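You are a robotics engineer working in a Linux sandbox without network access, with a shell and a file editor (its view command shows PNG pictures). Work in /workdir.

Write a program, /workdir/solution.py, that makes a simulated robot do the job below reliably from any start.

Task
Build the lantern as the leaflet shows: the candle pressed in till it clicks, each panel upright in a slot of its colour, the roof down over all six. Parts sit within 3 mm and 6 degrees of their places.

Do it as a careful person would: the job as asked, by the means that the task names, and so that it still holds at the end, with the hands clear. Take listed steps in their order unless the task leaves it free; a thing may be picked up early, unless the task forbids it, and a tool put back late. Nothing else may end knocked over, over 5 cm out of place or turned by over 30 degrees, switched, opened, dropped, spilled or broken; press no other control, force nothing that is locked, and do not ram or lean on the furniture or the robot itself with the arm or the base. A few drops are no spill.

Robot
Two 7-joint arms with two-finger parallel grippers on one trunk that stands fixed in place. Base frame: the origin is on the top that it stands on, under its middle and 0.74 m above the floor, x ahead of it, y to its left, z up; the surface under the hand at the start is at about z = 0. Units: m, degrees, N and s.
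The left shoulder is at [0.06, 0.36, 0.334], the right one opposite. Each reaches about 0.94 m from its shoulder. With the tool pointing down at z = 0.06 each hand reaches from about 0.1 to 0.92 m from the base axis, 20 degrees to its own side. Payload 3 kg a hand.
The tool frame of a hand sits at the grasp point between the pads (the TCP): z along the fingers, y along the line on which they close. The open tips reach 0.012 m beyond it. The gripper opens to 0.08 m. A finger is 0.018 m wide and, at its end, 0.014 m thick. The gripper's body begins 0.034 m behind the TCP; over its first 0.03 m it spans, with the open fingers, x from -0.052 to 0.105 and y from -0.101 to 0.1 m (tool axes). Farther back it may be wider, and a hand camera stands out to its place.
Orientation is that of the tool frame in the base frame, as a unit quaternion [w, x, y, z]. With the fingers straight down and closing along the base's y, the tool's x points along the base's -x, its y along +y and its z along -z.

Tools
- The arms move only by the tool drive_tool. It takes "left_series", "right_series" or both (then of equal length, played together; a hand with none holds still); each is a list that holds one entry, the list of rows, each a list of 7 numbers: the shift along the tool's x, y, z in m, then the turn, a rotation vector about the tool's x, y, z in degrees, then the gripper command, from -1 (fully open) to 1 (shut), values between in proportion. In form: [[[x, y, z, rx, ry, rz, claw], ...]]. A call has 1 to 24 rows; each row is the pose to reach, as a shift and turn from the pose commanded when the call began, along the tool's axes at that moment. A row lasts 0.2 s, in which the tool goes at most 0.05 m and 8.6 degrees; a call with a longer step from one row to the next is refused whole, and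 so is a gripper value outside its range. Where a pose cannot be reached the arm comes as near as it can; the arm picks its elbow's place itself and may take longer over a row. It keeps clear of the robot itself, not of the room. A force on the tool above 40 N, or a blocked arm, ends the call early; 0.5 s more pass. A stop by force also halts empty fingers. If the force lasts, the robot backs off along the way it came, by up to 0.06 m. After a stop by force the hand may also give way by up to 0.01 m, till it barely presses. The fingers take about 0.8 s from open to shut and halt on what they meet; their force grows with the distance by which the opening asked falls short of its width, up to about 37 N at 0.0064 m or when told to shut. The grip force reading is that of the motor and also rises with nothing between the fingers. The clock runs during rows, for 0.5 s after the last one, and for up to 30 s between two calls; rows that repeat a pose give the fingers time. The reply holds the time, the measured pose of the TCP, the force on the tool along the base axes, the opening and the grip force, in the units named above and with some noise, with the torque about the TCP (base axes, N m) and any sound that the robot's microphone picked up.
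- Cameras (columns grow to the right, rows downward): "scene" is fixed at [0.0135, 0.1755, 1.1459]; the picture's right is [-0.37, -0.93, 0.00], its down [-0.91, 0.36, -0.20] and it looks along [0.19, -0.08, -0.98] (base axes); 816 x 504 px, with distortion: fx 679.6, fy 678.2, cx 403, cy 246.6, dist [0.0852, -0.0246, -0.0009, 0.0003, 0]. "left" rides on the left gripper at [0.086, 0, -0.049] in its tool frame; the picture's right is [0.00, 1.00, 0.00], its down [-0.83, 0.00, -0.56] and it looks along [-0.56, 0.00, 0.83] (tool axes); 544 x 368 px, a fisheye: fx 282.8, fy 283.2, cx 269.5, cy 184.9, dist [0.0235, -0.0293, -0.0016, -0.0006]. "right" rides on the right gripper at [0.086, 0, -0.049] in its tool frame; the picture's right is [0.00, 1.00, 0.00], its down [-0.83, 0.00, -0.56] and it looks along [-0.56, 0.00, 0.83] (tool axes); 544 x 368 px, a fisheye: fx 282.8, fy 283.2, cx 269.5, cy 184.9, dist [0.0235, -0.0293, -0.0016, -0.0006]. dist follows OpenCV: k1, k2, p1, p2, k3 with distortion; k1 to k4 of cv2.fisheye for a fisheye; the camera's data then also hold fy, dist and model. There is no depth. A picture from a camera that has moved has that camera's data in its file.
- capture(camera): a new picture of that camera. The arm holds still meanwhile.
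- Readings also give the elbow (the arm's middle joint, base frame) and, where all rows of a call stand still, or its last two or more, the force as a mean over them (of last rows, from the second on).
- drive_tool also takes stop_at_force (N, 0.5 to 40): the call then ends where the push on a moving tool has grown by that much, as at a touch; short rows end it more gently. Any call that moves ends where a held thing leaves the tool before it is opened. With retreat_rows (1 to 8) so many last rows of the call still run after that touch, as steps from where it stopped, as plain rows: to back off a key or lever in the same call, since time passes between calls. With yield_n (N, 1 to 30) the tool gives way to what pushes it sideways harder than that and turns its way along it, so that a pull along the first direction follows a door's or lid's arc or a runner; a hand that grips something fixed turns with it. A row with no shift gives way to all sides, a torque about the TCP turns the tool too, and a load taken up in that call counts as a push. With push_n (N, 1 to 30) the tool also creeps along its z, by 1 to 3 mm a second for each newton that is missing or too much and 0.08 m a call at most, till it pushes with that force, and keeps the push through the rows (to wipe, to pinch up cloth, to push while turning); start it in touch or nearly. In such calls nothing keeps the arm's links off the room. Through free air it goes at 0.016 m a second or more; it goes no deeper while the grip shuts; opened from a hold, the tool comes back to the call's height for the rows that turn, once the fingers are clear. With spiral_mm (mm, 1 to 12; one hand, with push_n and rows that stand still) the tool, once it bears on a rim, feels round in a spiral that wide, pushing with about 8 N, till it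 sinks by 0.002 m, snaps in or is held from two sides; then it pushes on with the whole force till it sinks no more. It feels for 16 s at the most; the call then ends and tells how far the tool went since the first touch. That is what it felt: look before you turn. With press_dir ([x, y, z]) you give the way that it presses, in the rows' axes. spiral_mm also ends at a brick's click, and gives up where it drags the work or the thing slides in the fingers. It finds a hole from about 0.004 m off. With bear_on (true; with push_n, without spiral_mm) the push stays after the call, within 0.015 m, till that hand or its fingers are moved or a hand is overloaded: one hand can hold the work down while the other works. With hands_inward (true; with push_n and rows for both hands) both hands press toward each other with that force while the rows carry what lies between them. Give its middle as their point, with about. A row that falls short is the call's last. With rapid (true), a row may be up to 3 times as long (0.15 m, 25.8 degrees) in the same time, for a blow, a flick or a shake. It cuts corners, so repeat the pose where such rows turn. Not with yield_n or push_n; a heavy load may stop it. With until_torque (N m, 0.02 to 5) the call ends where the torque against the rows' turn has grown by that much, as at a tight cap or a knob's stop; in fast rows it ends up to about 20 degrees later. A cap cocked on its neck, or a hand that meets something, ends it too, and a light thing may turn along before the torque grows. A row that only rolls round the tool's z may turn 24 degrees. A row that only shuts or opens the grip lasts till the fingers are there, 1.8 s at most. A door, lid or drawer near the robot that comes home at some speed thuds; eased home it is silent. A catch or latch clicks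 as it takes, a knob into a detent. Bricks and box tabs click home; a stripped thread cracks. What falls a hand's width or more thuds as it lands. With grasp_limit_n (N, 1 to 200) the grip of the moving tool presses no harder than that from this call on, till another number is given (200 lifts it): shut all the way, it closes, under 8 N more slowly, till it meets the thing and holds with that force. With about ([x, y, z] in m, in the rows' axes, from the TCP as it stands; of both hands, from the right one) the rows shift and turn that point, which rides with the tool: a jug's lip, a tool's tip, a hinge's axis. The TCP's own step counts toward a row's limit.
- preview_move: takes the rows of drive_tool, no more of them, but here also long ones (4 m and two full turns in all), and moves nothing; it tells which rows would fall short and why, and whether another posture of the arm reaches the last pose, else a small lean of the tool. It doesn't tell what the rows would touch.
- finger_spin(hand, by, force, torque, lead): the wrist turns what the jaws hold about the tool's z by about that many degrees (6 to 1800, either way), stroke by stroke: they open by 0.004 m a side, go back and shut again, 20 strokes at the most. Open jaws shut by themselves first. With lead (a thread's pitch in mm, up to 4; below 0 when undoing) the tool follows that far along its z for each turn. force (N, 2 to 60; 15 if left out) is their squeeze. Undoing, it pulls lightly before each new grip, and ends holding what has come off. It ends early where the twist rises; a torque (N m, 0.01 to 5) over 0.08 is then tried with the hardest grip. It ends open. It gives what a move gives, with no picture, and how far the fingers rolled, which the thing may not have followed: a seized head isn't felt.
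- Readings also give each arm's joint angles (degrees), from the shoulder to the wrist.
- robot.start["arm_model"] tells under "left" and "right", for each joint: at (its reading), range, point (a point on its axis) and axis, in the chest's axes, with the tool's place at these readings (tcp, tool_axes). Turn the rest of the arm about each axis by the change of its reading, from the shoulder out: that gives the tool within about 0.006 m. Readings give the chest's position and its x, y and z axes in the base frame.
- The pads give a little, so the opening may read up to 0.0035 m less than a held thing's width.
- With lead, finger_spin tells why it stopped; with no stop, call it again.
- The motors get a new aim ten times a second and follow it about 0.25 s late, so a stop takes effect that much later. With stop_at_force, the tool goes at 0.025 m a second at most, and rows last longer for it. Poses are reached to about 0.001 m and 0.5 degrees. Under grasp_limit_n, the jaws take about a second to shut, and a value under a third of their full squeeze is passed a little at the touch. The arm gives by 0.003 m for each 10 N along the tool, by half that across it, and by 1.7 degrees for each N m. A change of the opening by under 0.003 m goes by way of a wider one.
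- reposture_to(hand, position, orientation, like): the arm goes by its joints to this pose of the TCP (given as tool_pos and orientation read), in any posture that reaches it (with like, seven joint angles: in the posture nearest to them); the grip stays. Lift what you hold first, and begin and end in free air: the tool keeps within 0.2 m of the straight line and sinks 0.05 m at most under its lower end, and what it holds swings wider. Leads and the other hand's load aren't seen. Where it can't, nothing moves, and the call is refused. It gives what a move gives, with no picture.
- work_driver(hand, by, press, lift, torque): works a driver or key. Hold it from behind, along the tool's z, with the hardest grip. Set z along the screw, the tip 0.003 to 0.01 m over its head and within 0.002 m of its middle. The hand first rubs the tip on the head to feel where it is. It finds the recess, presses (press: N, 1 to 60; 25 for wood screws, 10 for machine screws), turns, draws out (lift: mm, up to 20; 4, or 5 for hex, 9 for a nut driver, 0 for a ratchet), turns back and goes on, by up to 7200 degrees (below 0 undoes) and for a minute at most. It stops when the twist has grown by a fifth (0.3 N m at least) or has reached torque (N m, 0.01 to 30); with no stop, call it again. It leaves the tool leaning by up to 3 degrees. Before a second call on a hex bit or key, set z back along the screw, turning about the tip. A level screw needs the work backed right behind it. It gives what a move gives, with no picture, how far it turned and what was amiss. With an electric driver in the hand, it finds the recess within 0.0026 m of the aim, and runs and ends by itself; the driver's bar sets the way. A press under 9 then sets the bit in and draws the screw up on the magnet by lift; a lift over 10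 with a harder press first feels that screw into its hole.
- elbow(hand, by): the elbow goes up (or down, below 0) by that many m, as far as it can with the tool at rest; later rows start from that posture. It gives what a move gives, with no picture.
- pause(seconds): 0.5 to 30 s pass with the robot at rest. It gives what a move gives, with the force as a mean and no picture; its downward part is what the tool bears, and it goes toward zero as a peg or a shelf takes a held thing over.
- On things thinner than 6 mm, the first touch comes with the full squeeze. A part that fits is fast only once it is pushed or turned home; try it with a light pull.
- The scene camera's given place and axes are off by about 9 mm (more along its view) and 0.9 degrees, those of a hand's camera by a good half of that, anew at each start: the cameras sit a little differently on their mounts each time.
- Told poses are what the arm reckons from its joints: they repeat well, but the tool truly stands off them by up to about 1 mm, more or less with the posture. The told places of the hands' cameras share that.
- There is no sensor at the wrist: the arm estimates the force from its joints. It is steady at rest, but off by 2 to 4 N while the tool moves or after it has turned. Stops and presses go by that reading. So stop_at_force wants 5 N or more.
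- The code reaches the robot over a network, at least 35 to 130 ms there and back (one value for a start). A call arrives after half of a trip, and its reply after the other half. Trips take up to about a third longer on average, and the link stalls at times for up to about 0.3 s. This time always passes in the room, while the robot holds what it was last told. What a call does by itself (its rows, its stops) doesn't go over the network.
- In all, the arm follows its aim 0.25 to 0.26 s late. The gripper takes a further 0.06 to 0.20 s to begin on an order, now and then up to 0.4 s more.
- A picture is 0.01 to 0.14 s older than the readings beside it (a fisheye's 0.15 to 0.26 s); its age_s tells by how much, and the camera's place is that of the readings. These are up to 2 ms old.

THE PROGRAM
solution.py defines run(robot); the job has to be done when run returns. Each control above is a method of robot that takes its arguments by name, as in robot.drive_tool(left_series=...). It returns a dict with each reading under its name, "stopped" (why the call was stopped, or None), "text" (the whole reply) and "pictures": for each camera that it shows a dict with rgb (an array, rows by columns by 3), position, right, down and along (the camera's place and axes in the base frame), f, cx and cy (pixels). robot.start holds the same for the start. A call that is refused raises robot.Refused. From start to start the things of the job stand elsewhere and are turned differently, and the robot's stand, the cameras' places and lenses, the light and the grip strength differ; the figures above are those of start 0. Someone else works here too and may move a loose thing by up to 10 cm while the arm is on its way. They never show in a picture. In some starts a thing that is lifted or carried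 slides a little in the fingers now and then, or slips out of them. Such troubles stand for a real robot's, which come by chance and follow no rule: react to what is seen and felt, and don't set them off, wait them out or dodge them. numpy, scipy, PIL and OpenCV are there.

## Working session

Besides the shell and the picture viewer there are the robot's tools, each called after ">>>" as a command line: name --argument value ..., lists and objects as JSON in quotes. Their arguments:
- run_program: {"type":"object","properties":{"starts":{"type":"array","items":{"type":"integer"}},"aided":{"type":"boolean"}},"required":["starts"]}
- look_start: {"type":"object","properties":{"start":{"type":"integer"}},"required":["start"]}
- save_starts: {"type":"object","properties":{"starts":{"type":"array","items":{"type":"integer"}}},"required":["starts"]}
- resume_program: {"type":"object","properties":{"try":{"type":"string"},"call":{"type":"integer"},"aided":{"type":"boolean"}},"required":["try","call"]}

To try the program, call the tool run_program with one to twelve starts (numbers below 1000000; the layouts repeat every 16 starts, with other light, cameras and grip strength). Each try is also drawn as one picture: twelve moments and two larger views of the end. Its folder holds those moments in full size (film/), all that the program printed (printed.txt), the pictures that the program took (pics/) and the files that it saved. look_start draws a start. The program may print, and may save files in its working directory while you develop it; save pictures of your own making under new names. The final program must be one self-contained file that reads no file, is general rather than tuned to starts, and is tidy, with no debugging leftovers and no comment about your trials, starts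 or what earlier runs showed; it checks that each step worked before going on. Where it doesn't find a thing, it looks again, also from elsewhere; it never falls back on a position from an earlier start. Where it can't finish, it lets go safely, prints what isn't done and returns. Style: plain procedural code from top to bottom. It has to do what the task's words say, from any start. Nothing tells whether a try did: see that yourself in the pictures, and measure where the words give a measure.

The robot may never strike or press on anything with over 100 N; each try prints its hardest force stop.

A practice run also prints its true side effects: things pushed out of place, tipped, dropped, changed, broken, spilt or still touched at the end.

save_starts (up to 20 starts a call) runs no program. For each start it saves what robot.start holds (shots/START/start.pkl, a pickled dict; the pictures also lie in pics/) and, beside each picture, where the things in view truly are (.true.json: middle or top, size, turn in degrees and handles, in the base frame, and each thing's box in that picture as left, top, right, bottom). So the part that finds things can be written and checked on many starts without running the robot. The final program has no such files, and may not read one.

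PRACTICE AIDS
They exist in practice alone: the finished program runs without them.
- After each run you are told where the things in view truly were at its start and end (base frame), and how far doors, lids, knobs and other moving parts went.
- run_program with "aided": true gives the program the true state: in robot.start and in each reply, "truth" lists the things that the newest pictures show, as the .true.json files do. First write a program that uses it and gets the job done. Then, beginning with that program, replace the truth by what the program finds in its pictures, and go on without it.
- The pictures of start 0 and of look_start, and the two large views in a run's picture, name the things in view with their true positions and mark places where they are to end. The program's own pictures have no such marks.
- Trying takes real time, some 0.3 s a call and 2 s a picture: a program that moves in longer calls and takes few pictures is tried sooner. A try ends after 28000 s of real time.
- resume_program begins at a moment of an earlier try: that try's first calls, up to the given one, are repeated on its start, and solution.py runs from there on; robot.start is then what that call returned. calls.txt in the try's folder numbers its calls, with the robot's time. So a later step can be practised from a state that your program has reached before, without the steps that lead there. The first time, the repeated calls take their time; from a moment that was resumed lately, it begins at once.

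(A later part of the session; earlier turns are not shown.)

```bash
cd /workdir; cat src/g_rescue.py src/h_run.py
```

```text
# ---------------------------------------------------------------- picking up what has fallen

def sideways_grips(side, out):
    """Grips on a panel's lower half from two opposite sides, with the camera towards its foot. They leave its top edge to the other hand."""
    return [turn('z', side + back) @ shift(out, 0, z) @ turn('y', 90) @ downward(180) for back in (0, 180) for z in (0.045, 0.03, 0.015)]


def rescue_way(tool):
    return [shift(z=CARRY_HEIGHT) @ tool, shift(z=0.015) @ tool @ shift(z=-0.035), tool @ shift(z=-0.02), tool]


def rescue_options(thing, pose, placing):
    """How a hand can take a part that lies at this pose, the easiest way first: the strain, the hand, the grip, the width and the opening."""
    kind, options = thing['kind'], []
    for hand in HANDS:
        families = [(grips_for(kind)[0], HANDLING[kind]['width'], HANDLING[kind]['opening'], placing[hand])]
        if kind in COLOURS:
            later = np.full(6, placing[OTHER[hand]].min() + 3)
            families += [(sideways_grips(0, 0.013), 0.0035, 0.024, later), (sideways_grips(90, 0.0105), 0.054, 0.064, later)]
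        for grips, width, opening, later in families:
            tips = grid((-0.01, 0.01), (-opening / 2 - 0.014, opening / 2 + 0.014), [0.012])
            usable = [k for k, grip in enumerate(grips) if (pose @ grip)[2, 2] < -0.5 and apply(pose @ grip, tips)[:, 2].min() > -0.0025]
            if usable:
                strain = postures(hand, [rescue_way(pose @ grips[k]) for k in usable], in_the_way_of(thing), opening)[0] + later[usable]
                options += [(cost, hand, grips[k], width, opening) for cost, k in zip(strain, usable) if np.isfinite(cost)]
    return sorted(options, key=lambda option: option[0])


def feel_down(robot, hand, goal):
    """Moves a hand slowly towards a goal till it touches something."""
    for _ in range(2):
        if distance(ARMS[hand]['pose'], goal) > 0.003:
            drive(robot, hand, goal, 0.004, stop_at_force=6)


def pick_up(robot, thing, hand, grip, width, opening):
    way = lambda: rescue_way(thing['pose'] @ grip)
    set_fingers(robot, hand, opening)
    reach(robot, hand, [way()], in_the_way_of(thing))
    glide(robot, hand, way()[1], rest=2, stop_at_force=15)
    locate(look(robot, hand), thing)
    high, beside, near, at = way()
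    glide(robot, hand, near, stop_at_force=10)
    feel_down(robot, hand, at @ shift(z=0.002))
    close_on(robot, hand, thing, grip @ shift(z=(inverse(at) @ ARMS[hand]['pose'])[2, 3]), width)
    glide(robot, hand, beside, 0.008, rest=0)
    glide(robot, hand, high, 0.02)


def hand_over(robot, giver):
    """Passes a panel that is held sideways to the other hand, which takes it by its top edge."""
    taker, thing = OTHER[giver], ARMS[giver]['load']
    handling, (grips, awkwardness) = HANDLING[thing['kind']], grips_for(thing['kind'])
    later = np.minimum(best_placing(taker, thing), 25 + awkwardness)
    ways = lambda tool: [[tool @ thing['in_hand'] @ grip @ shift(z=-back) for back in (0.07, 0.02, 0)] for grip in grips]
    set_fingers(robot, taker, handling['opening'])
    tools = [shift(0.36, 0.04 * SIDE[giver], 0.34) @ downward(-SIDE[giver] * yaw, -tilt) for yaw in range(30, 151, 30) for tilt in (20, 40, 60)]
    giving, joints = postures(giver, [[tool] for tool in tools], all_but(thing), ARMS[giver]['opening'], thing)
    taking = [(postures(taker, ways(tool), all_but(thing), handling['opening'], other_joints=posture)[0] + later).min()
              for tool, posture in zip(tools, joints)]
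    reach(robot, giver, [[tool] for tool in tools], all_but(thing), np.minimum(taking, 100))
    measure_load(look(robot, giver), giver)
    chosen = reach(robot, taker, ways(ARMS[giver]['pose']), all_but(thing), later)
    glide(robot, taker, ways(ARMS[giver]['pose'])[chosen][-1], 0.005, stop_at_force=8)
    close_on(robot, taker, thing, grips[chosen], handling['width'])
    let_go(robot, giver)
    glide(robot, giver, ARMS[giver]['pose'] @ shift(z=-0.06), 0.015)


def laid_flat(pose):
    """The pose that a panel takes when it sinks flat on the table."""
    x, y, _ = apply(pose, [0, 0, 0.0575])
    return shift(x, y, 0.00175) @ turn('ZYZ', (np.degrees(np.arctan2(pose[1, 2], pose[0, 2])), 90, 90)) @ shift(z=-0.0575)


def slides_freely(thing, offset):
    """Whether a lying panel can be drawn that far without running into anything, and then lies clear."""
    room = lambda pose: np.array([gap_between(dict(thing, pose=pose), other) for other in all_but(thing)])
    flat = laid_flat(thing['pose'])
    return (room(frame(offset) @ flat) > 0.004).all() and all(
        (room(frame(step) @ pose) > np.minimum(room(pose), 0.004) - 0.003).all()
        for pose in (thing['pose'], flat) for step in np.linspace(0, offset, 7)[1:])


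def draw_clear(robot, thing, placing):
    """Presses on a lying panel's middle and draws it to a place where it can be taken. Returns whether there was a way."""
    flat, middle, options = laid_flat(thing['pose']), apply(thing['pose'], middle_of(thing['kind'])), []
    tools = [frame(middle) @ downward(yaw, tilt) @ shift(z=-0.022) for tilt in (0, 20, -20) for yaw in range(0, 360, 30)]
    ways = lambda offset: [[shift(z=0.14) @ tool, tool, frame(offset / 2) @ tool, frame(offset) @ tool] for tool in tools]
    leaning = np.repeat([0, 2, 2], 12)
    for radius in (0.025, 0.05, 0.08, 0.11, 0.14, 0.18, 0.22):
        for offset in np.array(ring(radius, 0, 24)):
            if slides_freely(thing, offset):
                options += [(option[0] + 60 * radius, offset) for option in rescue_options(thing, frame(offset) @ flat, placing)[:1]]
        if len(options) > 6:
            break
    for _, offset in sorted(options, key=lambda option: option[0]):
        strains = {hand: (postures(hand, ways(offset), all_but(thing), 0)[0] + leaning).min() for hand in HANDS}
        hand = min(HANDS, key=strains.get)
        print('PLAN draw', thing['kind'], offset.round(3), hand, round(strains[hand], 1))
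        if np.isfinite(strains[hand]):
            set_fingers(robot, hand, 0)
            tool = tools[reach(robot, hand, ways(offset), all_but(thing), leaning)]
            glide(robot, hand, tool, stop_at_force=10)
            feel_down(robot, hand, shift(z=-0.02) @ tool)
            start = ARMS[hand]['pose']
            drive(robot, hand, frame(offset) @ start, 0.005, push_n=7, press_dir=(-start[2, :3]).tolist())
            drive(robot, hand, shift(z=0.15) @ ARMS[hand]['pose'], 0.03)
            thing['pose'] = frame(offset) @ flat
            return True
    return False


def best_placing(hand, thing):
    """Per grip, the least strain with which a hand brings a part to one of its open places."""
    return np.min([placing_strain(hand, kind, things('base')[0], seat, thing) for kind, seat in open_steps() if kind == thing['kind']], 0)


def rescue(robot, thing):
    """Picks up a fallen part. A panel that no hand can take where it lies is drawn clear first. Returns whether the part is held."""
    placing = {hand: best_placing(hand, thing) for hand in HANDS}
    if thing['kind'] in COLOURS:
        placing = {hand: np.minimum(placing[hand], placing[OTHER[hand]].min() + 25) for hand in HANDS}
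    for draws_left in (2, 1, 0):
        for option in rescue_options(thing, thing['pose'], placing)[:1]:
            print('PLAN pick', thing['kind'], round(option[0], 1), option[1], option[2][:3, 3].round(3), option[3])
            pick_up(robot, thing, *option[1:])
            return True
        if not (draws_left and thing['kind'] in COLOURS and abs(thing['pose'][2, 1]) > 0.6 and draw_clear(robot, thing, placing)):
            return False
        examine(robot, thing)
        if missing_kinds().count(thing['kind']):
            raise Trouble('%s is lost from sight' % name_of(thing['kind']))


# ---------------------------------------------------------------- the job

def fetch(robot, kind, seat):
    """Takes the part for a step: of two panels the one that leaves the easier work for the opposite slot. Returns whether it could."""
    parts = [part for part in loose(kind) if not part['fallen']]
    plans = [plan(part, seat) for part in parts]
    later = [plan(part, turn('z', 180) @ seat)[0] for part in parts[::-1]] if len(parts) == 2 else [0]
    for now, _, part in sorted(zip(plans, later, parts), key=lambda option: min(option[0][0], 200) + min(option[1], 100)):
        print('PLAN', kind, part['pose'][:2, 3].round(3), now[1], round(now[0], 1))
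        if np.isfinite(now[0]):
            take(robot, now[1], part, now[2])
            return True
    return False


def holding():
    return [hand for hand in HANDS if ARMS[hand]['load']]


def deliver(robot, seat=None):
    """Builds in the part that is held, at the given seat or any open one. A panel that only the other hand can place is stood in a holder."""
    if held_sideways(ARMS[holding()[0]]['load']):
        hand_over(robot, holding()[0])
    hand = holding()[0]
    kind = ARMS[hand]['load']['kind']
    seats = [seat] if seat is not None else [seat for step, seat in open_steps() if step == kind]
    if not (place(robot, hand, things('base')[0], seats) or kind in COLOURS and stand_in_holder(robot, hand, OTHER[hand])):
        raise Trouble('the %s hand cannot bring %s to its place' % (hand, name_of(kind)))


def do_one(robot, steps):
    """Does one of the steps, that of a fallen part first."""
    for part in loose(*[kind for kind, _ in steps]):
        if part['fallen'] and rescue(robot, part):
            return deliver(robot)
    for kind, seat in steps:
        if fetch(robot, kind, seat):
            return deliver(robot, seat)
    raise Trouble('neither hand can get %s' % name_of(steps[0][0]))


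def build(robot):
    """Does the leaflet's steps that are still open. A panel that cannot be had yet waits for the others."""
    if holding():
        deliver(robot)
    if open_steps()[:1] and open_steps()[0][0] == 'candle':
        do_one(robot, open_steps()[:1])
    for host in things('base', 'holder'):
        make_room(robot, host)
    for _ in range(2 * len(STEPS)):
        if open_steps():
            do_one(robot, [(kind, seat) for kind, seat in open_steps() if kind in COLOURS] or open_steps())


def inspect(robot):
    """Looks at the finished lantern from two sides and checks that the roof is down and straight."""
    base, roof = things('base')[0], things('roof')[0]
    hand = min(HANDS, key=lambda hand: distance(ARMS[hand]['pose'], base['pose']))
    views = look_around(robot, hand, apply(base['pose'], [0, 0, 0.08]), [(0.27, (-15, 0)), (0.27, (-15, 0))])
    move_thing(base, fit(views, base['shape'], base['pose'], occluders(base))[0])
    pose, shares = fit(views, roof['shape'], roof['pose'], occluders(roof), FREE)
    print('PLACED roof', (inverse(roof['pose']) @ pose)[:3, 3].round(4), round(angle(pose, roof['pose']), 1), shares.round(2))
    if shares.max() < 0.4 or distance(pose, roof['pose']) > 0.003 or angle(pose, roof['pose']) > 4:
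        roof.update(pose=pose, seat=None)
        raise Trouble('the roof does not sit right')


def put_down(robot, hand):
    """Lets go of a part that cannot be built in: into a holder if it is a panel, else low over a free spot of the table."""
    arm, thing = ARMS[hand], ARMS[hand]['load']
    try:
        if thing['kind'] in COLOURS and not held_sideways(thing) and stand_in_holder(robot, hand, hand):
            return
        low = -apply(downward(0) @ thing['in_hand'], corners_of(thing['shape']))[:, 2].min()
        spots = [spot for spot in grid(np.arange(0.15, 0.45, 0.05), np.arange(-0.5, 0.5, 0.05), [0.01])
                 if all(gap_to(other, spot) > 0.09 for other in all_but(thing))]
        if spots:
            reach(robot, hand, [[shift(x, y, low + z) @ downward(0) for z in (CARRY_HEIGHT, 0.02)] for x, y, _ in spots], all_but(thing))
    except Trouble as trouble:
        print(trouble)
    if arm['load']:
        feel_down(robot, hand, shift(z=-apply(thing['pose'], corners_of(thing['shape']))[:, 2].min()) @ arm['pose'])
        let_go(robot, hand)


def rise(robot):
    for hand, arm in ARMS.items():
        if arm['pose'][2, 3] < 0.25:
            drive(robot, hand, shift(z=0.3 - arm['pose'][2, 3]) @ arm['pose'], 0.04)


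def run(robot):
    THINGS.clear()
    HOMES.clear()
    for hand in HANDS:
        ARMS[hand] = dict(model=load_model(hand, robot.start), claw=-1.0, load=None, shunned=[])
        MOUNT[hand] = np.zeros(6)
    take_readings(robot.start)
    for attempt in range(6):
        try:
            rise(robot)
            survey(robot, attempt)
            build(robot)
            if not open_steps():
                inspect(robot)
                break
        except Trouble as trouble:
            print(trouble)
    try:
        for hand in holding():
            rise(robot)
            put_down(robot, hand)
        rise(robot)
    except Trouble as trouble:
        print(trouble)
    if open_steps():
        print('Not done: %s.' % ', '.join(name_of(kind) for kind, _ in open_steps()))
```

```bash
cd /workdir; cat src/b_see.py
```

```text
# ---------------------------------------------------------------- seeing

# Hue, half width of the hue band, least and most saturation.
PAINT = {'pink': (328, 22, 0.38, 1.05), 'green': (135, 35, 0.33, 1.05), 'orange': (26, 11, 0.66, 1.05),
         'yellow': (43, 9, 0.42, 1.05), 'red': (0, 12, 0.5, 1.05), 'wood': (33, 12, 0.22, 0.62)}
# How far a fit may move a part along three axes, and about them in radians.
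ON_TABLE = np.array([0.05, 0.05, 1e-5, 1e-5, 1e-5, 1.0])


def balanced(rgb):
    """The picture with its colour cast and exposure taken out, so that the table is a middle grey."""
    image = cv2.GaussianBlur(np.asarray(rgb, np.float32), (0, 0), 0.6)
    pixels = image[::4, ::4].reshape(-1, 3)
    pixels = pixels[(pixels.min(1) > 45) & (pixels.max(1) < 235)]
    gain = np.ones(3, np.float32)
    for spread in (0.3, 0.15, 0.1):
        tinted = pixels * gain
        grey = tinted[np.ptp(tinted, axis=1) < spread * tinted.max(1)]
        if len(grey) > 100:
            gain *= 128 / np.percentile(grey.mean(1), 40) / np.median(grey / grey.mean(1, keepdims=True), axis=0)
            pixels = pixels[np.ptp(tinted, axis=1) < 0.5 * tinted.max(1)]
    return image * gain


def make_view(hand, picture, tool, opening):
    axes = Rotation.from_matrix(np.array([picture[k] for k in ('right', 'down', 'along')]).T).as_matrix()
    fingers = [(FINGER, tool @ turn('z', side) @ shift(y=opening / 2)) for side in (0, 180)]
    return dict(picture, hand=hand, told=frame(picture['position'], axes), image=balanced(picture['rgb']), fingers=fingers)


def eye(view):
    return view['told'] @ nudge(MOUNT[view['hand']])


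def lens(view, points):
    """The pixels of points that are given in the fisheye camera's own axes."""
    k, off_axis = view['dist'], np.hypot(points[..., 0], points[..., 1]) + 1e-9
    theta = np.arctan2(off_axis, points[..., 2])
    square = np.minimum(theta, 1.2) ** 2
    scale = theta * (1 + square * (k[0] + square * (k[1] + square * (k[2] + square * k[3])))) / off_axis
    return points[..., :2] * scale[..., None] * [view['f'], view['fy']] + [view['cx'], view['cy']]


def project(view, points):
    return lens(view, apply(inverse(eye(view)), points))


def sample(image, pixels):
    pixels = np.ascontiguousarray(pixels, np.float32)
    return cv2.remap(image, pixels[..., 0], pixels[..., 1], cv2.INTER_LINEAR)


def in_picture(view, pixels):
    size = np.array(view['image'].shape[1::-1])
    inside = ((pixels > 3) & (pixels < size - 4)).all(-1)
    return inside & (np.linalg.norm(pixels - [view['cx'], view['cy']], axis=-1) < 1.02 * view['f'])


def ramp(x):
    return np.clip(0.5 + x, 0, 1)


def likeness(rgb, colour):
    """How much, from 0 to 1, each pixel looks like a colour."""
    hsv = cv2.cvtColor(np.asarray(rgb, np.float32).reshape(1, -1, 3), cv2.COLOR_RGB2HSV).reshape(rgb.shape)
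    hue, saturation, value = hsv[..., 0], hsv[..., 1], hsv[..., 2]
    if colour == 'white':
        return ramp((0.3 - saturation) / 0.1) * ramp((value - 70) / 20)
    if colour == 'bright':
        return ramp((0.3 - saturation) / 0.1) * ramp((value - 165) / 30)
    middle, width, least, most = PAINT[colour]
    off = np.abs((hue - middle + 180) % 360 - 180)
    return ramp((width - off) / 6) * ramp((saturation - least) / 0.1) * ramp((most - saturation) / 0.1) * ramp((value - 35) / 20)


def hidden(points, origin, bodies):
    """Which points lie behind one of the bodies (shape, pose) as seen from the origin."""
    behind = np.zeros(len(points), bool)
    for shape, pose in bodies:
        local, source = apply(inverse(pose), points), apply(inverse(pose), origin)
        for part in shape:
            normals, offsets = part['planes'][:, :3], part['planes'][:, 3] + 0.0003
            a, b = local @ normals.T + offsets, source @ normals.T + offsets
            crossing = a / np.where(a == b, 1e-12, a - b)
            enter = np.where(a > 0, np.where(b > 0, 2, crossing), 0).max(1)
            behind |= enter < np.where((a <= 0) & (b > 0), crossing, 1).min(1)
    return behind


def outline(view, shape, pose, others):
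    """The visible points on the outlines of a shape's coloured bodies, their pixels, outward normals there and colours."""
    to_camera = inverse(eye(view)) @ pose
    painted = [part for part in shape if part['colour']]
    points, along, left, right = np.vstack([part['edges'] for part in painted]).transpose(1, 0, 2)
    colours = np.concatenate([[part['colour']] * len(part['edges']) for part in painted])
    rays = inverse(to_camera)[:3, 3] - points
    pixels, ahead, aside = (lens(view, apply(to_camera, points + 1e-4 * step)) for step in (0, along, left + right))
    normals = (ahead - pixels)[:, ::-1] * [1, -1]
    normals *= (np.sign(((aside - pixels) * normals).sum(1)) / (np.linalg.norm(normals, axis=1) + 1e-12))[:, None]
    seen = (((rays * left).sum(1) > 0) != ((rays * right).sum(1) > 0)) & in_picture(view, pixels)
    seen[seen] = ~hidden(apply(pose, points[seen]), eye(view)[:3, 3], [(shape, pose), *others, *view['fingers']])
    return points[seen], pixels[seen], normals[seen], colours[seen]


def find_edges(view, pixels, normals, colours, reach):
    """How many pixels along each normal the picture shows an edge of that colour, and whether it shows one."""
    steps = np.arange(-reach - 2, reach + 2.01, 0.5)
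    lines = pixels[:, None] + steps[None, :, None] * normals[:, None]
    rgb = sum(sample(view['image'], lines + k * normals[:, None, ::-1] * [1, -1]) for k in (-1, 0, 1)) / 3
    like = np.zeros(rgb.shape[:2])
    for colour in set(colours):
        like[colours == colour] = likeness(rgb[colours == colour], colour)
    darker_outside = rgb[:, :-8].sum(2) > rgb[:, 8:].sum(2)
    match = like[:, :-8] * np.where((colours == 'white')[:, None], darker_outside, 1.1 - like[:, 8:])
    steps, slope = steps[4:-4], np.linalg.norm(rgb[:, 5:-3] - rgb[:, 3:-5], axis=2)
    peak = np.pad((slope[:, 1:-1] >= slope[:, :-2]) & (slope[:, 1:-1] > slope[:, 2:]), ((0, 0), (1, 1)))
    best = (peak * match * np.minimum(slope, 25) * np.exp(-(steps / reach) ** 2)).argmax(1).clip(1, len(steps) - 2)
    rows = np.arange(len(best))
    before, top, after = (slope[rows, best + k] for k in (-1, 0, 1))
    found = peak[rows, best] & (match[rows, best] > 0.3) & (top > 6)
    return steps[best] + 0.25 * (before - after) / np.minimum(before - 2 * top + after, -1e-6), found


def fit(views, shape, pose, others=(), freedom=ON_TABLE, pivot=None, reaches=(8, 5, 3, 2, 2), calibrate=None):
    """Moves a shape till its outline lies on the pictures' edges; with calibrate, that hand's camera moves too.

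    It moves along the pivot's axes, else its own. Returns its pose and, per view, the share of the outline that met an edge."""
    pivot = pose if pivot is None else pivot
    moved = lambda state: pivot @ nudge(state[:6]) @ inverse(pivot) @ pose
    spread = np.r_[freedom, [0.005] * 3 + [0.01] * 3] if calibrate else freedom
    state = np.r_[np.zeros(6), MOUNT[calibrate]] if calibrate else np.zeros(6)
    others = [(thing['shape'], thing['pose']) for thing in others]

    def misfits(state, matches):
        mounts = {**MOUNT, calibrate: state[6:]}
        return [((lens(view, apply(inverse(view['told'] @ nudge(mounts[view['hand']])) @ moved(state), points)) - pixels)
                 * normals).sum(1) for view, (points, pixels, normals) in zip(views, matches)]

    for reach in reaches:
        matches, totals = [], []
        for view in views:
            points, pixels, normals, colours = outline(view, shape, moved(state), others)
            offsets, found = find_edges(view, pixels, normals, colours, reach) if len(points) else np.zeros((2, 0), bool)
            matches.append((points[found], (pixels + offsets[:, None] * normals)[found], normals[found]))
            totals.append(max(len(points), 15))
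        error = np.concatenate(misfits(state, matches))
        slopes = np.stack([(np.concatenate(misfits(state + 1e-5 * e, matches)) - error) / 1e-5 for e in np.eye(len(state))], 1)
        step = np.zeros(len(state))
        for scale in np.geomspace(reach, max(0.5, reach / 5), 5):
            weighted = slopes.T / (1 + ((error + slopes @ step) / scale) ** 2) ** 2
            step = -np.linalg.solve(weighted @ slopes + np.diag(spread ** -2.0), weighted @ error + state / spread ** 2)
        state = state + step
        if calibrate:
            MOUNT[calibrate] = state[6:]
    return moved(state), np.array([(np.abs(e) < 1.2).sum() for e in misfits(state, matches)]) / totals


# ---------------------------------------------------------------- searching the table

CELL = 0.002
TABLE = (0.0, 0.72, -0.74, 0.64)


def marks(points, colour, weight):
    return [(*point, colour, weight / len(points)) for point in points]


def grid(xs, ys, zs):
    return [[x, y, z] for x in xs for y in ys for z in zs]


# Points of each part that show a colour, or with a weight below 0 must not show it; then the turns to try.
MARKS = {
    'base': (sum((marks(apply(turn('z', 30 + 60 * k), grid([0.06], (-0.022, 0, 0.022), [0.023])), COLOURS[k % 3], 1 / 6) for k in range(6)), []),
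             range(0, 180, 6)),
    'roof': (marks(ring(0.035, 0.028, 6) + ring(0.07, 0.014, 6), 'yellow', 0.75) + marks([[0, 0, 0.058]], 'red', 0.25)
             + marks(ring(0.079, 0.014, 6, 0.5), 'yellow', -0.6), range(0, 60, 6)),
    'candle': (marks(ring(0.013, 0.019, 8), 'bright', 0.75) + marks([[0, 0, 0.028]], 'yellow', 0.25)
               + marks(ring(0.036, 0.008, 10), 'bright', -1), [0]),
    'holder': (marks(grid(np.linspace(-0.115, 0.115, 8), (-0.02, 0.02), [0.008]), 'wood', 1)
               + marks(grid(np.linspace(-0.11, 0.11, 5), (-0.045, 0.045), [0.008]) + grid((-0.14, 0.14), (-0.015, 0.015), [0.008]), 'wood', -1),
               range(0, 180, 3)),
    'leaflet': (marks([[0.506 * z, y, z] for z in (0.008, 0.058, 0.114) for y in np.linspace(-0.204, 0.204, 9)], 'bright', 1)
                + marks(grid([-0.014], np.linspace(-0.2, 0.2, 9), [0.008]) + grid([0.005], (-0.225, 0.225), [0.008]) * 3, 'bright', -1),
                range(-30, 31, 2)),
    **{colour: (marks(grid((-0.02, -0.007, 0.007, 0.02), [0], [0.114]) + grid((-0.024, 0.024), [0], (0.04, 0.058, 0.08, 0.1)), colour, 1)
                + marks(grid((-0.038, 0.038), [0], (0.08, 0.114)) + grid((-0.015, 0.015), [0], [0.135]), colour, -0.6), range(0, 180, 9))
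       for colour in COLOURS}}


def from_above(views, colour, z, area):
    """A map of the area at one height: how much each cell has the colour, as a mean over the views that show it."""
    x, y = np.meshgrid(np.arange(*area[:2], CELL), np.arange(*area[2:], CELL), indexing='ij')
    total, count = np.zeros((2, *x.shape), np.float32)
    for view in views:
        if (z, area) not in view:
            pixels = project(view, np.stack([x, y, np.full_like(x, z)], -1))
            view[z, area] = pixels.astype(np.float32), in_picture(view, pixels) & ~on_fingers(view, pixels)
        pixels, shown = view[z, area]
        total += shown * cv2.dilate(sample(likeness(view['image'], colour), pixels), np.ones((3, 3), np.uint8))
        count += shown
    return total / np.maximum(count, 1)


def on_fingers(view, pixels):
    mask = np.zeros(view['image'].shape[:2], np.uint8)
    for shape, pose in view['fingers']:
        for part in shape:
            cv2.fillConvexPoly(mask, cv2.convexHull(project(view, apply(pose, part['corners'])).astype(np.int32)), 1)
    return sample(mask, pixels) > 0


def search(views, kind, area, count):
    """The poses in the area at which the views show most of a part's marks, best first, each with its score."""
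    points, yaws = MARKS[kind]
    border = round(0.26 / CELL)
    maps = {key: np.pad(from_above(views, *key, area), border) for key in {(colour, z) for _, _, z, colour, _ in points}}
    rows, columns = np.array(next(iter(maps.values())).shape) - 2 * border
    scores = np.zeros((len(yaws), rows, columns), np.float32)
    for score, yaw in zip(scores, yaws):
        cells = np.round(apply(turn('z', yaw), [point[:3] for point in points]) / CELL).astype(int) + border
        for (i, j, _), (_, _, z, colour, weight) in zip(cells, points):
            score += weight * maps[colour, z][i:i + rows, j:j + columns]
        score[:] = cv2.GaussianBlur(score, (0, 0), 1)
    found = []
    for _ in range(count):
        k, i, j = np.unravel_index(scores.argmax(), scores.shape)
        found.append((shift(area[0] + i * CELL, area[2] + j * CELL) @ turn('z', yaws[k]), scores[k, i, j]))
        scores[:, max(i - 20, 0):i + 21, max(j - 20, 0):j + 21] = -1
    return found



# Marks that tell a panel's pose however it lies: its frame, its lamp and the shoulders of its arch, but not its window nor what is around.
PRINTED = {colour: marks(grid((-0.024, 0.024), [0], np.linspace(0.006, 0.109, 6)) + grid((-0.011, 0.011), [0], (0.007, 0.094, 0.108))
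                         + [[0, 0, 0.028]], colour, 1)
           + marks(grid((-0.014, 0.014), [0], (0.021, 0.045, 0.075)) + [[0, 0, 0.086]], colour, -0.6)
           + marks(grid((-0.034, 0.034), [0], (0.015, 0.058, 0.1)) + grid((-0.015, 0.015), [0], (-0.007, 0.122)), colour, -0.6)
           for colour in COLOURS}
WORK_AREA = (0.03, 0.56, -0.62, 0.56)


def without_known(view, colour):
    """A view in which the leaflet, and what is known to have the colour, are blacked out."""
    image = view['image'].copy()
    for thing in THINGS:
        for part in thing['shape']:
            if part['colour'] == colour or thing['kind'] == 'leaflet':
                border = cv2.convexHull(project(view, apply(thing['pose'], part['edges'][:, 0])).astype(np.int32))
                cv2.polylines(cv2.fillConvexPoly(image, border, 0), [border], True, 0, 3)
    return dict(view, image=image)


def search_near(views, kind, point):
    """The pose near a point, turned any way, at which the views show most of a part's marks, and its score."""
    points, middle = PRINTED.get(kind) or MARKS[kind][0], middle_of(kind)
    places, colours, weights = (np.array([mark[k] for mark in points]) for k in (slice(3), 3, 4))
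    likes = [(view, colours == colour, likeness(view['image'], colour)) for view in views for colour in set(colours)]
    random = np.random.default_rng(0)
    turns, centres = Rotation.random(20000, random), random.normal(point, 0.02, (20000, 3))
    for scale in np.geomspace(1, 0.12, 12):
        rotations = turns.as_matrix()
        centres[:, 2] = np.maximum(centres[:, 2], (rotations[:, 2] @ (middle - corners_of(SHAPES[kind])).T).max(1))
        world = (places - middle) @ rotations.transpose(0, 2, 1) + centres[:, None]
        lenient = np.where(weights < 0, 1 - 0.8 * scale, 1) * weights
        scores = sum(sample(cv2.GaussianBlur(like, (0, 0), 0.5 + 2 * scale), project(view, world[:, which])) @ lenient[which]
                     for view, which, like in likes)
        parents = np.tile(np.argsort(-scores)[:300], 10)
        pose = frame(centres[parents[0]], rotations[parents[0]]) @ frame(-middle)
        flips = Rotation.from_rotvec(np.outer(random.random(3000) < 0.15, [np.pi, 0, 0]))
        turns = Rotation.from_rotvec(random.normal(0, 0.25 * scale, (3000, 3))) * turns[parents] * flips
        centres = random.normal(centres[parents], 0.008 * scale)
    return pose, scores.max() / len(views)


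def search_fallen(views, kind):
    """The best pose for a part, and its score, around the places that show most of its colour with nothing known to account for it."""
    colour, heights = MARKS[kind][0][0][3], (0.008, 0.028, 0.058, 0.1, 0.135)
    views = [without_known(view, colour) for view in views]
    maps = np.array([cv2.GaussianBlur(from_above(views, colour, z, WORK_AREA), (0, 0), 10) for z in heights])
    found = []
    for _ in range(3):
        k, i, j = np.unravel_index(maps.argmax(), maps.shape)
        found.append(search_near(views, kind, [WORK_AREA[0] + i * CELL, WORK_AREA[2] + j * CELL, heights[k]]))
        maps[:, max(i - 35, 0):i + 36, max(j - 35, 0):j + 36] = 0
    return max(found, key=lambda option: option[1])
```

```bash
cd /workdir; cat src/c_plan.py src/e_find.py
```

```text
# ---------------------------------------------------------------- planning the arms' postures

# Balls (x, y, z, radius) that fill the hand, in the tool frame.
HAND_BALLS = np.array([[x, y, -0.052, 0.018] for x in (-0.014, 0.014) for y in np.linspace(-0.086, 0.086, 9)]
                      + [[0, y, -0.085, 0.032] for y in np.linspace(-0.075, 0.075, 5)]
                      + [[0.088, 0, -0.058, 0.025], [0.055, 0, -0.075, 0.025], [-0.036, 0, -0.06, 0.019]]
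                      + [[0, 0, z, 0.05] for z in (-0.135, -0.19, -0.24)])
LOAD_BALLS = {'candle': [[0, 0, 0.012, 0.022]],
              'roof': [[*point, 0.022] for point in ring(0.058, 0.012, 12)] + [[0, 0, 0.03, 0.04]],
              **{colour: [[x, 0, z, 0.016] for x in (-0.014, 0.014) for z in (0.012, 0.04, 0.068, 0.096)] for colour in COLOURS}}


def forward(hand, joints):
    """The tool's poses and the joints' points and axes, for rows of joint angles."""
    model, joints = ARMS[hand]['model'], np.atleast_2d(joints)
    points, axes = np.zeros((2, len(joints), 7, 3))
    pose = np.tile(np.eye(4), (len(joints), 1, 1))
    for j, (point, axis) in enumerate(zip(model['points'], model['axes'])):
        rotation = pose[:, :3, :3]
        points[:, j], axes[:, j] = rotation @ point + pose[:, :3, 3], rotation @ axis
        by, cross = np.radians(joints[:, j] - model['at'][j])[:, None, None], np.cross(np.eye(3), axis)
        pose[:, :3, :3] = rotation @ (np.eye(3) + np.sin(by) * cross + (1 - np.cos(by)) * (cross @ cross))
        pose[:, :3, 3] = points[:, j] - pose[:, :3, :3] @ point
    return pose @ model['tool'], points, axes


def cramp(hand, joints):
    """Per joint, from 0 to 1, how near it is to its upper limit, and from 0 to -1 to its lower one."""
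    low, high = ARMS[hand]['model']['range'].T
    return (1 - (high - joints) / [20, 15, 20, 14, 20, 15, 20]).clip(0) - (1 - (joints - low) / [20, 15, 20, 45, 20, 12, 20]).clip(0)


def solve(hand, goals, joints, rounds, ease=0.0):
    """Joint angles near the given ones that bring the tool to the goals, and which of them do; with ease, they shun their limits."""
    low, high = ARMS[hand]['model']['range'].T + [[2.5], [-2.5]]
    for k in range(rounds):
        poses, points, axes = forward(hand, joints)
        twist = Rotation.from_matrix(goals[..., :3, :3] @ poses[:, :3, :3].transpose(0, 2, 1)).as_rotvec()
        error = np.hstack([goals[..., :3, 3] - poses[:, :3, 3], 0.3 * twist])[..., None]
        effect = np.concatenate([np.cross(axes, poses[:, None, :3, 3] - points), 0.3 * axes], 2)
        drift = -np.radians(ease * (k < rounds - 5) * cramp(hand, joints))[..., None]
        for _ in range(2):
            jacobian = effect.transpose(0, 2, 1)
            step = np.degrees(drift + effect @ np.linalg.solve(jacobian @ effect + 1e-4 * np.eye(6), error - jacobian @ drift))[..., 0]
            movable = ~((joints <= low) & (step < 0) | (joints >= high) & (step > 0))[..., None]
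            effect, drift = effect * movable, drift * movable
        joints = np.clip(joints + step * 20 / np.abs(step).max(1, keepdims=True).clip(20), low, high)
    return joints, np.linalg.norm(error[..., 0], axis=1) < 5e-4


def balls(hand, joints, opening, load=None):
    """Centres and radii of balls that fill the arm, from the shoulder out, then the hand and its load."""
    poses, points, axes = forward(hand, joints)
    shoulder, upper, elbow, wrist = points[:, 1], points[:, 2], points[:, 3], points[:, 4]
    fore = axes[:, 4] * ((elbow - wrist) * axes[:, 4]).sum(1, keepdims=True)
    inward = -SIDE[hand] * axes[:, 5]
    arm = [(shoulder - [0, 0, z], 0.065) for z in (0.1, 0.17)] + [(shoulder + s * axes[:, 1], 0.065) for s in (-0.06, 0, 0.06)]
    arm += [(shoulder + t * (upper - shoulder), 0.065) for t in (0.3, 0.55, 0.8)] + [(elbow + s * axes[:, 3], 0.065) for s in (-0.05, 0.05)]
    arm += [(wrist + t * fore, 0.062) for t in (0.8, 0.6)] + [(wrist + t * fore + 0.08 * inward, 0.04) for t in (0.45, 0.3, 0.15)]
    arm += [(wrist + s * inward, 0.052) for s in (-0.005, 0.075)]
    local = [HAND_BALLS] + [[[0, s * (opening / 2 + 0.006), 0.002, 0.01], [0, s * (opening / 2 + 0.01), -0.02, 0.014]] for s in (-1, 1)]
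    if load:
        filling = np.array(LOAD_BALLS[load['kind']])
        local.append(np.column_stack([apply(load['in_hand'], filling[:, :3]), filling[:, 3]]))
    local = np.vstack(local)
    centres = local[:, :3] @ poses[:, :3, :3].transpose(0, 2, 1) + poses[:, None, :3, 3]
    return np.hstack([np.stack([centre for centre, _ in arm], 1), centres]), np.r_[[radius for _, radius in arm], local[:, 3]]


def clearance(hand, joints, obstacles, opening, load=None, other_joints=None, floor=-0.01):
    """The least gap between the arm and the table, the obstacles and the rest of the robot, per row of joint angles."""
    centres, radii = balls(hand, joints, opening, load)
    other = ARMS[OTHER[hand]]
    theirs, their_radii = balls(OTHER[hand], other['joints'] if other_joints is None else other_joints, other['opening'])
    gaps = np.where(np.arange(len(radii)) < 5, np.inf, centres[..., 2] - floor)
    for part, pose in [(part, np.eye(4)) for part in FIXTURES] + [(thing['hull'], thing['pose']) for thing in obstacles]:
        planes = part['planes'] @ inverse(pose)
        gaps[:, 5:] = np.minimum(gaps[:, 5:], (centres[:, 5:] @ planes[:, :3].T + planes[:, 3]).max(2))
    for centre, radius in zip(theirs[0], their_radii):
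        if radius > 0.02:
            gaps = np.minimum(gaps, np.linalg.norm(centres - centre, axis=2) - radius - 0.012)
    for k in range(6):
        gaps[:, 12:] = np.minimum(gaps[:, 12:], np.linalg.norm(centres[:, 12:] - centres[:, k, None], axis=2) - radii[k] - 0.01)
    return (gaps - radii).min(1)


def parked(hand, busy):
    """Joint angles that swing an idle arm outward, its shoulder turned so as to leave most room at the busy point."""
    swung = lambda facing: np.array([facing, -25, -72 - 0.82 * facing, 133 - 0.36 * facing, 0, 65 + 0.35 * facing, -45])
    joints, (x, y) = ARMS[hand]['joints'], busy[:2] - ARMS[hand]['model']['points'][1, :2]
    if np.hypot(x, y) < 0.34:
        return swung(np.clip(25 * round(np.degrees(np.arctan2(-SIDE[hand] * y, x)) / 25), -25, 50))
    return joints if np.abs(joints - swung(joints[0])).max() < 10 else swung(0)


def first_guesses(hand, goals):
    """Postures to start the search from: the arm facing each goal, with the elbow more or less to either side."""
    towards = goals[:, :2, 3] - ARMS[hand]['model']['points'][1, :2]
    facing = -SIDE[hand] * np.degrees(np.arctan2(towards[:, 1], towards[:, 0]))
    elbows = [[-0.8 * s, 15 + 0.8 * abs(s), s, 125, -s, 60, -45] for s in (0, -25, 25, -50, 50, -75, 75)]
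    elbows += [[-s, -30, s, 150, 0.6 * s, 50, -45] for s in (-35, 35, -70, 70)]
    guesses = (np.array(elbows) + facing[:, None, None] * np.eye(7)[0]).reshape(-1, 7)
    poses, _, axes = forward(hand, guesses)
    have, want = poses[:, :3, 1], np.repeat(goals[:, :3, 1], len(elbows), 0)
    guesses[:, 6] += np.degrees(np.arctan2((np.cross(have, want) * axes[:, 6]).sum(1), (have * want).sum(1)))
    return guesses


def postures(hand, chains, obstacles, opening, load=None, other_joints=None):
    """For each chain of tool poses the strain of its best posture (inf if there is none), and that posture at its first pose.

    A load counts at the first pose only, since the later ones bring it into touch."""
    chains = np.array(chains)
    other_joints = parked(OTHER[hand], chains[0, -1, :3, 3]) if other_joints is None else other_joints
    joints = first_guesses(hand, chains[:, 0])
    tries = len(joints) // len(chains)
    strain, alive = np.zeros(len(joints)), np.arange(len(joints))
    for k in range(chains.shape[1]):
        joints, reached = solve(hand, chains[alive // tries, k], joints, 10 if k else 28, ease=0 if k else 8)
        if k == 0:
            first = joints
            for shunned in ARMS[hand]['shunned']:
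                reached &= np.abs(joints - shunned).max(1) > 8
        gap = clearance(hand, joints, obstacles, opening, None if k else load, other_joints)
        cost = 6 * (cramp(hand, joints) ** 2).sum(1) + ((joints[:, [2, 4]] / 70) ** 2).sum(1) + 5 * (1 - gap / 0.02).clip(0) ** 2
        strain[alive] = np.where(reached & (gap > 0.002), np.maximum(strain[alive], cost), np.inf)
        joints, alive = joints[np.isfinite(strain[alive])], alive[np.isfinite(strain[alive])]
        if not len(alive):
            break
    strain += np.abs(first - ARMS[hand]['joints']).sum(1) / 600
    best = strain.reshape(-1, tries).argmin(1) + tries * np.arange(len(chains))
    return strain[best], first[best]


def route(hand, goal):
    """Postures that lead from the present one to the goal, with free room along the straight ways between them."""
    arm = ARMS[hand]
    ends = np.array([arm['joints'], goal])
    weights = np.array([1, 1, 1, 1, 0.7, 0.7, 0.4])
    gaps = lambda joints: clearance(hand, joints, all_but(arm['load']), arm['opening'], arm['load'], floor=0.09)
    end_gaps = gaps(ends)

    def free(a, b):
        way = np.linspace(a, b, 3 + int(np.abs((b - a) * weights).max() / 1.5))
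        from_ends = np.abs((way[:, None] - ends) * weights).max(2)
        return (gaps(way) > np.minimum(0.02, (end_gaps - 0.004 + from_ends * 0.001).min(1))).all()

    if free(*ends):
        return [goal]
    between = np.linspace(*ends, 5)
    nodes = [solve(hand, shift(x, 0, z) @ forward(hand, between)[0], between, 20)[0] for x in (0, -0.08) for z in (0.05, 0.12, 0.2)]
    nodes += [between - [0, back, 0, -back / 3, 0, 0, 0] for back in (20, 40, 60)]
    nodes += [np.linspace(*ends, 100) + np.random.default_rng(0).normal(0, 22, (100, 7))]
    nodes = np.clip(np.vstack(nodes), *(arm['model']['range'].T + [[8], [-8]]))
    nodes = np.vstack([ends, nodes[gaps(nodes) > 0.025][:70]])
    length = np.linalg.norm((nodes[:, None] - nodes) * weights, axis=2) + 20
    a, b = np.triu_indices(len(nodes), 1)
    tight = gaps((nodes[a] + nodes[b]) / 2) < np.minimum(0.02, end_gaps.min())
    length[a[tight], b[tight]] = length[b[tight], a[tight]] = np.inf
    for _ in range(150):
        before = shortest_path(length, indices=1, return_predecessors=True)[1]
        if before[0] < 0:
            break
        path = [0]
        while path[-1] != 1:
            path.append(before[path[-1]])
        blocked = [(a, b) for a, b in zip(path, path[1:]) if not free(nodes[a], nodes[b])]
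        if not blocked:
            return nodes[path[1:]]
        for a, b in blocked:
            length[a, b] = length[b, a] = np.inf
    raise Trouble('there is no free way for the %s arm' % hand)


def load_model(hand, start):
    told, chest = start['arm_model'][hand], frame(start['chest position'], np.array(start['chest axes']).T)
    axes = np.array(told['axis']) @ chest[:3, :3].T
    ranges = np.array(told['range'], float)
    ranges[5, 0] = 10  # folded any further, the hand comes too near the forearm
    return dict(at=np.array(told['at']), range=ranges, points=apply(chest, told['point']),
                axes=axes / np.linalg.norm(axes, axis=1, keepdims=True),
                tool=chest @ frame(told['tcp'], Rotation.from_matrix(np.array(told['tool_axes']).T).as_matrix()))


# ---------------------------------------------------------------- finding the things

CAMERA = shift(0.086, 0, -0.049) @ turn('y', -34.2)
# Where the survey's tool goes, as x, y and tilt for the left hand; the right one mirrors it.
SURVEYS = [[(0.4, 0.44, 36), (0.4, 0.1, 36), (0.25, 0.07, 15)], [(0.36, 0.54, 30), (0.38, 0.22, 36), (0.3, -0.04, 25)]]
# How many there are of each kind, and the least score at which one counts as found.
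WANTED = {'leaflet': (1, 0.35), 'base': (1, 0.45), 'roof': (1, 0.55), 'holder': (2, 0.45), 'candle': (1, 0.4),
          **{colour: (2, 0.35) for colour in COLOURS}}
LEANING = np.array([0.01, 0.01, 2e-4, 0.02, 0.005, 0.15])
SLIDING = np.array([0.01, 0.01, 1e-5, 1e-5, 1e-5, 1e-5])
FREE = np.array([0.01, 0.01, 0.01, 0.1, 0.1, 0.1])
WIDE = (14, 9, 5, 3, 2, 2)


def name_of(kind):
    return 'the %s panel' % kind if kind in COLOURS else 'the ' + kind


def unknown_ground(height):
    """Stands in for what has not been found yet."""
    return add_thing('unknown', np.eye(4), [box((0, -0.7, -1), (0.72, 0.62, height), spacing=9)])


def overview(robot, round_number):
    """Pictures of the table from both hands. A hand with a load goes first and then waits over its own side."""
    views = []
    for hand in sorted(HANDS, key=lambda hand: not ARMS[hand]['load']):
        load, stations = ARMS[hand]['load'], SURVEYS[round_number % len(SURVEYS)]
        if not load:
            set_fingers(robot, hand, 0.08)
        for x, y, tilt in stations[::-1] if load else stations:
            turns = [0, 25, -25, 50, -50, 90, -90]
            chains = [[shift(x, SIDE[hand] * y, 0.41 if load else 0.36) @ downward(yaw, tilt)] for yaw in turns]
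            reach(robot, hand, chains, all_but(load), np.abs(turns) / 15)
            views.append(look(robot, hand))
            views[-1]['fingers'] += [(load['shape'], load['pose'])] if load else []
    return views


def is_held(thing):
    return any(arm['load'] is thing for arm in ARMS.values())


def freedom_of(kind, turning=True):
    return (LEANING if kind in COLOURS else ON_TABLE) * [1, 1, 1, 1, 1, 1 if turning and kind != 'candle' else 1e-5]


def move_thing(thing, pose):
    """Notes a thing's new pose. What is built into the base goes with it."""
    thing['pose'] = pose
    if thing['kind'] == 'base':
        for part in THINGS:
            if part['seat'] is not None:
                part['pose'] = pose @ part['seat']


def find_cartons(views):
    """Notes whatever large brown things stand about, as blocks to keep clear of."""
    brown = (from_above(views, 'wood', 0.008, TABLE) > 0.5).astype(np.uint8)
    brown[:, brown.mean(0) > 0.45] = 0  # what is brown from front to back is the next table
    brown = cv2.morphologyEx(cv2.morphologyEx(brown, cv2.MORPH_CLOSE, np.ones((9, 9))), cv2.MORPH_OPEN, np.ones((36, 36)))
    for contour in cv2.findContours(brown, cv2.RETR_EXTERNAL, cv2.CHAIN_APPROX_SIMPLE)[0]:
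        corners = cv2.boxPoints(cv2.minAreaRect(contour))[:, ::-1] * CELL + TABLE[::2]
        block = add_thing('carton', np.eye(4), [solid([[x, y, z] for x, y in corners for z in (0, 0.16)], spacing=9)])
        if any(gap_to(block, thing['pose'][:3, 3] + [0, 0, 0.05]) < 0.01 for thing in things('base', 'roof', 'holder', *COLOURS)):
            THINGS.pop()


def missing_kinds():
    return [kind for kind, (count, _) in WANTED.items() for _ in range(count - len(things(kind)))]


def find_things(views):
    """Finds everything anew that stands upright and is not built in yet."""
    former = things('base')
    THINGS[:] = [thing for thing in THINGS if thing['seat'] is not None or is_held(thing)]
    for kind, (count, least) in WANTED.items():
        for pose, score in search(views, kind, TABLE, 8):
            in_the_way = things('leaflet', kind) if kind in COLOURS + ('candle',) else things('leaflet', 'base', kind)
            clear = all(gap_to(thing, apply(pose, grid((-0.01, 0.01), [0], [0.012]))) > 0.015 for thing in in_the_way)
            if score > least and clear and len(things(kind)) < count and pose[0, 3] > 0.03:
                if kind == 'base' and former and angle(pose, former[0]['pose']) > 90:
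                    pose = pose @ turn('z', 180)
                move_thing(add_thing(kind, pose), pose @ shift(z=FLOOR * (kind in COLOURS)))
    find_cartons(views)


def occluders(*left_out):
    return all_but(*left_out, *things('carton'))


def refine(views):
    """Fits the loose things to the pictures. A part that does not fit as if it stood upright is struck out."""
    for thing in things('base', 'roof', 'candle', 'holder', *COLOURS):
        if thing['seat'] is None and not is_held(thing):
            pose, shares = fit(views, thing['shape'], thing['pose'], occluders(thing), freedom_of(thing['kind']))
            move_thing(thing, pose)
            if np.sort(shares)[-2] < {'base': 0, 'holder': 0.2, 'roof': 0.8}.get(thing['kind'], 0.45):
                THINGS[:] = all_but(thing)


def aimed_at(point, span, yaw, tilt):
    """The tool pose at which the camera looks at a point from that far off."""
    return frame(point) @ downward(yaw, tilt) @ turn('y', -34.2) @ shift(z=-span) @ inverse(CAMERA)


def look_around(robot, hand, point, stations):
    """Pictures of a point from different sides, one for each station: a distance and the tilts to choose from."""
    views, used = [], []
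    for span, tilts in stations:
        options = [(yaw, tilt) for yaw in range(0, 360, 30) for tilt in tilts]
        nearness = [sum(6 * max(0, 1 - angle(turn('z', yaw), turn('z', other)) / 110) for other in used) for yaw, _ in options]
        used.append(options[reach(robot, hand, [[aimed_at(point, span, *option)] for option in options], THINGS, np.array(nearness))][0])
        views.append(look(robot, hand))
    return views


def calibrate(robot, hand, far_views):
    """Measures how a hand's camera sits on its mount, from pictures of the base."""
    base = things('base')[0]
    views = look_around(robot, hand, apply(base['pose'], [0, 0, 0.02]), [(0.24, (15, 30)), (0.17, (0, 15, -15)), (0.2, (0, 15, 30, -15))])
    views += [view for view in far_views if view['hand'] == hand]
    pose, shares = fit(views, base['shape'], base['pose'], all_but(base), reaches=(20, 14, 10, 7, 5, 3, 2, 2), calibrate=hand)
    if shares[:3].min() < 0.4:
        MOUNT[hand] = np.zeros(6)
        raise Trouble('the base did not look as expected')
    move_thing(base, pose)


def examine(robot, thing):
    """Measures a fallen part's pose, in pictures from three sides. It is struck out if they do not show it."""
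    kind, middle = thing['kind'], apply(thing['pose'], middle_of(thing['kind']))
    hand = min(HANDS, key=lambda hand: bool(ARMS[hand]['load']) - SIDE[hand] * middle[1])
    views = look_around(robot, hand, middle, [(0.24, (0, 15, 30, -15))] * 3)
    THINGS[:] = all_but(thing)
    pose, score = search_fallen(views, kind)
    thing['pose'], shares = fit(views, thing['shape'], pose, occluders(), FREE, reaches=(6, 4, 3, 2, 2))
    print('PLAN examine', kind, apply(thing['pose'], middle_of(kind)).round(3), thing['pose'][2, :3].round(2), round(score, 2), shares.round(2))
    if score > 0.4 and shares.max() > 0.5:
        THINGS.append(thing)


def survey(robot, first_round):
    """Looks over the table, and again from elsewhere if a part is missing. What does not stand upright is then looked at closely."""
    views = []
    for round_number in (first_round, first_round + 1):
        ground = unknown_ground(0.27)
        try:
            views += overview(robot, round_number)
        finally:
            THINGS[:] = all_but(ground)
        find_things(views)
        if not missing_kinds():
            break
    if not (things('base') and things('leaflet')):
        raise Trouble('the base or the leaflet is not to be seen')
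    for hand in HANDS[::-1]:
        if not MOUNT[hand].any():
            calibrate(robot, hand, views)
    refine(views)
    HOMES[:] = HOMES or [holder['pose'] for holder in things('holder')]
    for kind in missing_kinds():
        if kind != 'holder':
            pose, score = search_fallen(views, kind)
            print('PLAN fallen', kind, apply(pose, middle_of(kind)).round(3), round(score, 2))
            if score > 0.1:
                add_thing(kind, pose)['fallen'] = True
                examine(robot, THINGS[-1])


def locate(view, thing, with_panels=False):
    """Measures a thing's pose from close by, if need be helped by the panels that stand in it. It must be about where it was last seen."""
    panels = [panel for panel in things(*COLOURS) if with_panels and panel['seat'] is not None]
    shape = thing['shape'] + [solid(apply(panel['seat'], panel['shape'][0]['corners']), panel['kind']) for panel in panels]
    freedom = SLIDING if thing['fallen'] else freedom_of(thing['kind'], turning=thing['kind'] not in COLOURS)
    pivot = frame(thing['pose'][:3, 3]) if thing['fallen'] else None
    pose, (share,) = fit([view], shape, thing['pose'], occluders(thing, *panels), freedom, pivot, WIDE)
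    if share < 0.35:
        raise Trouble('%s is not where it was' % name_of(thing['kind']))
    move_thing(thing, pose)
```

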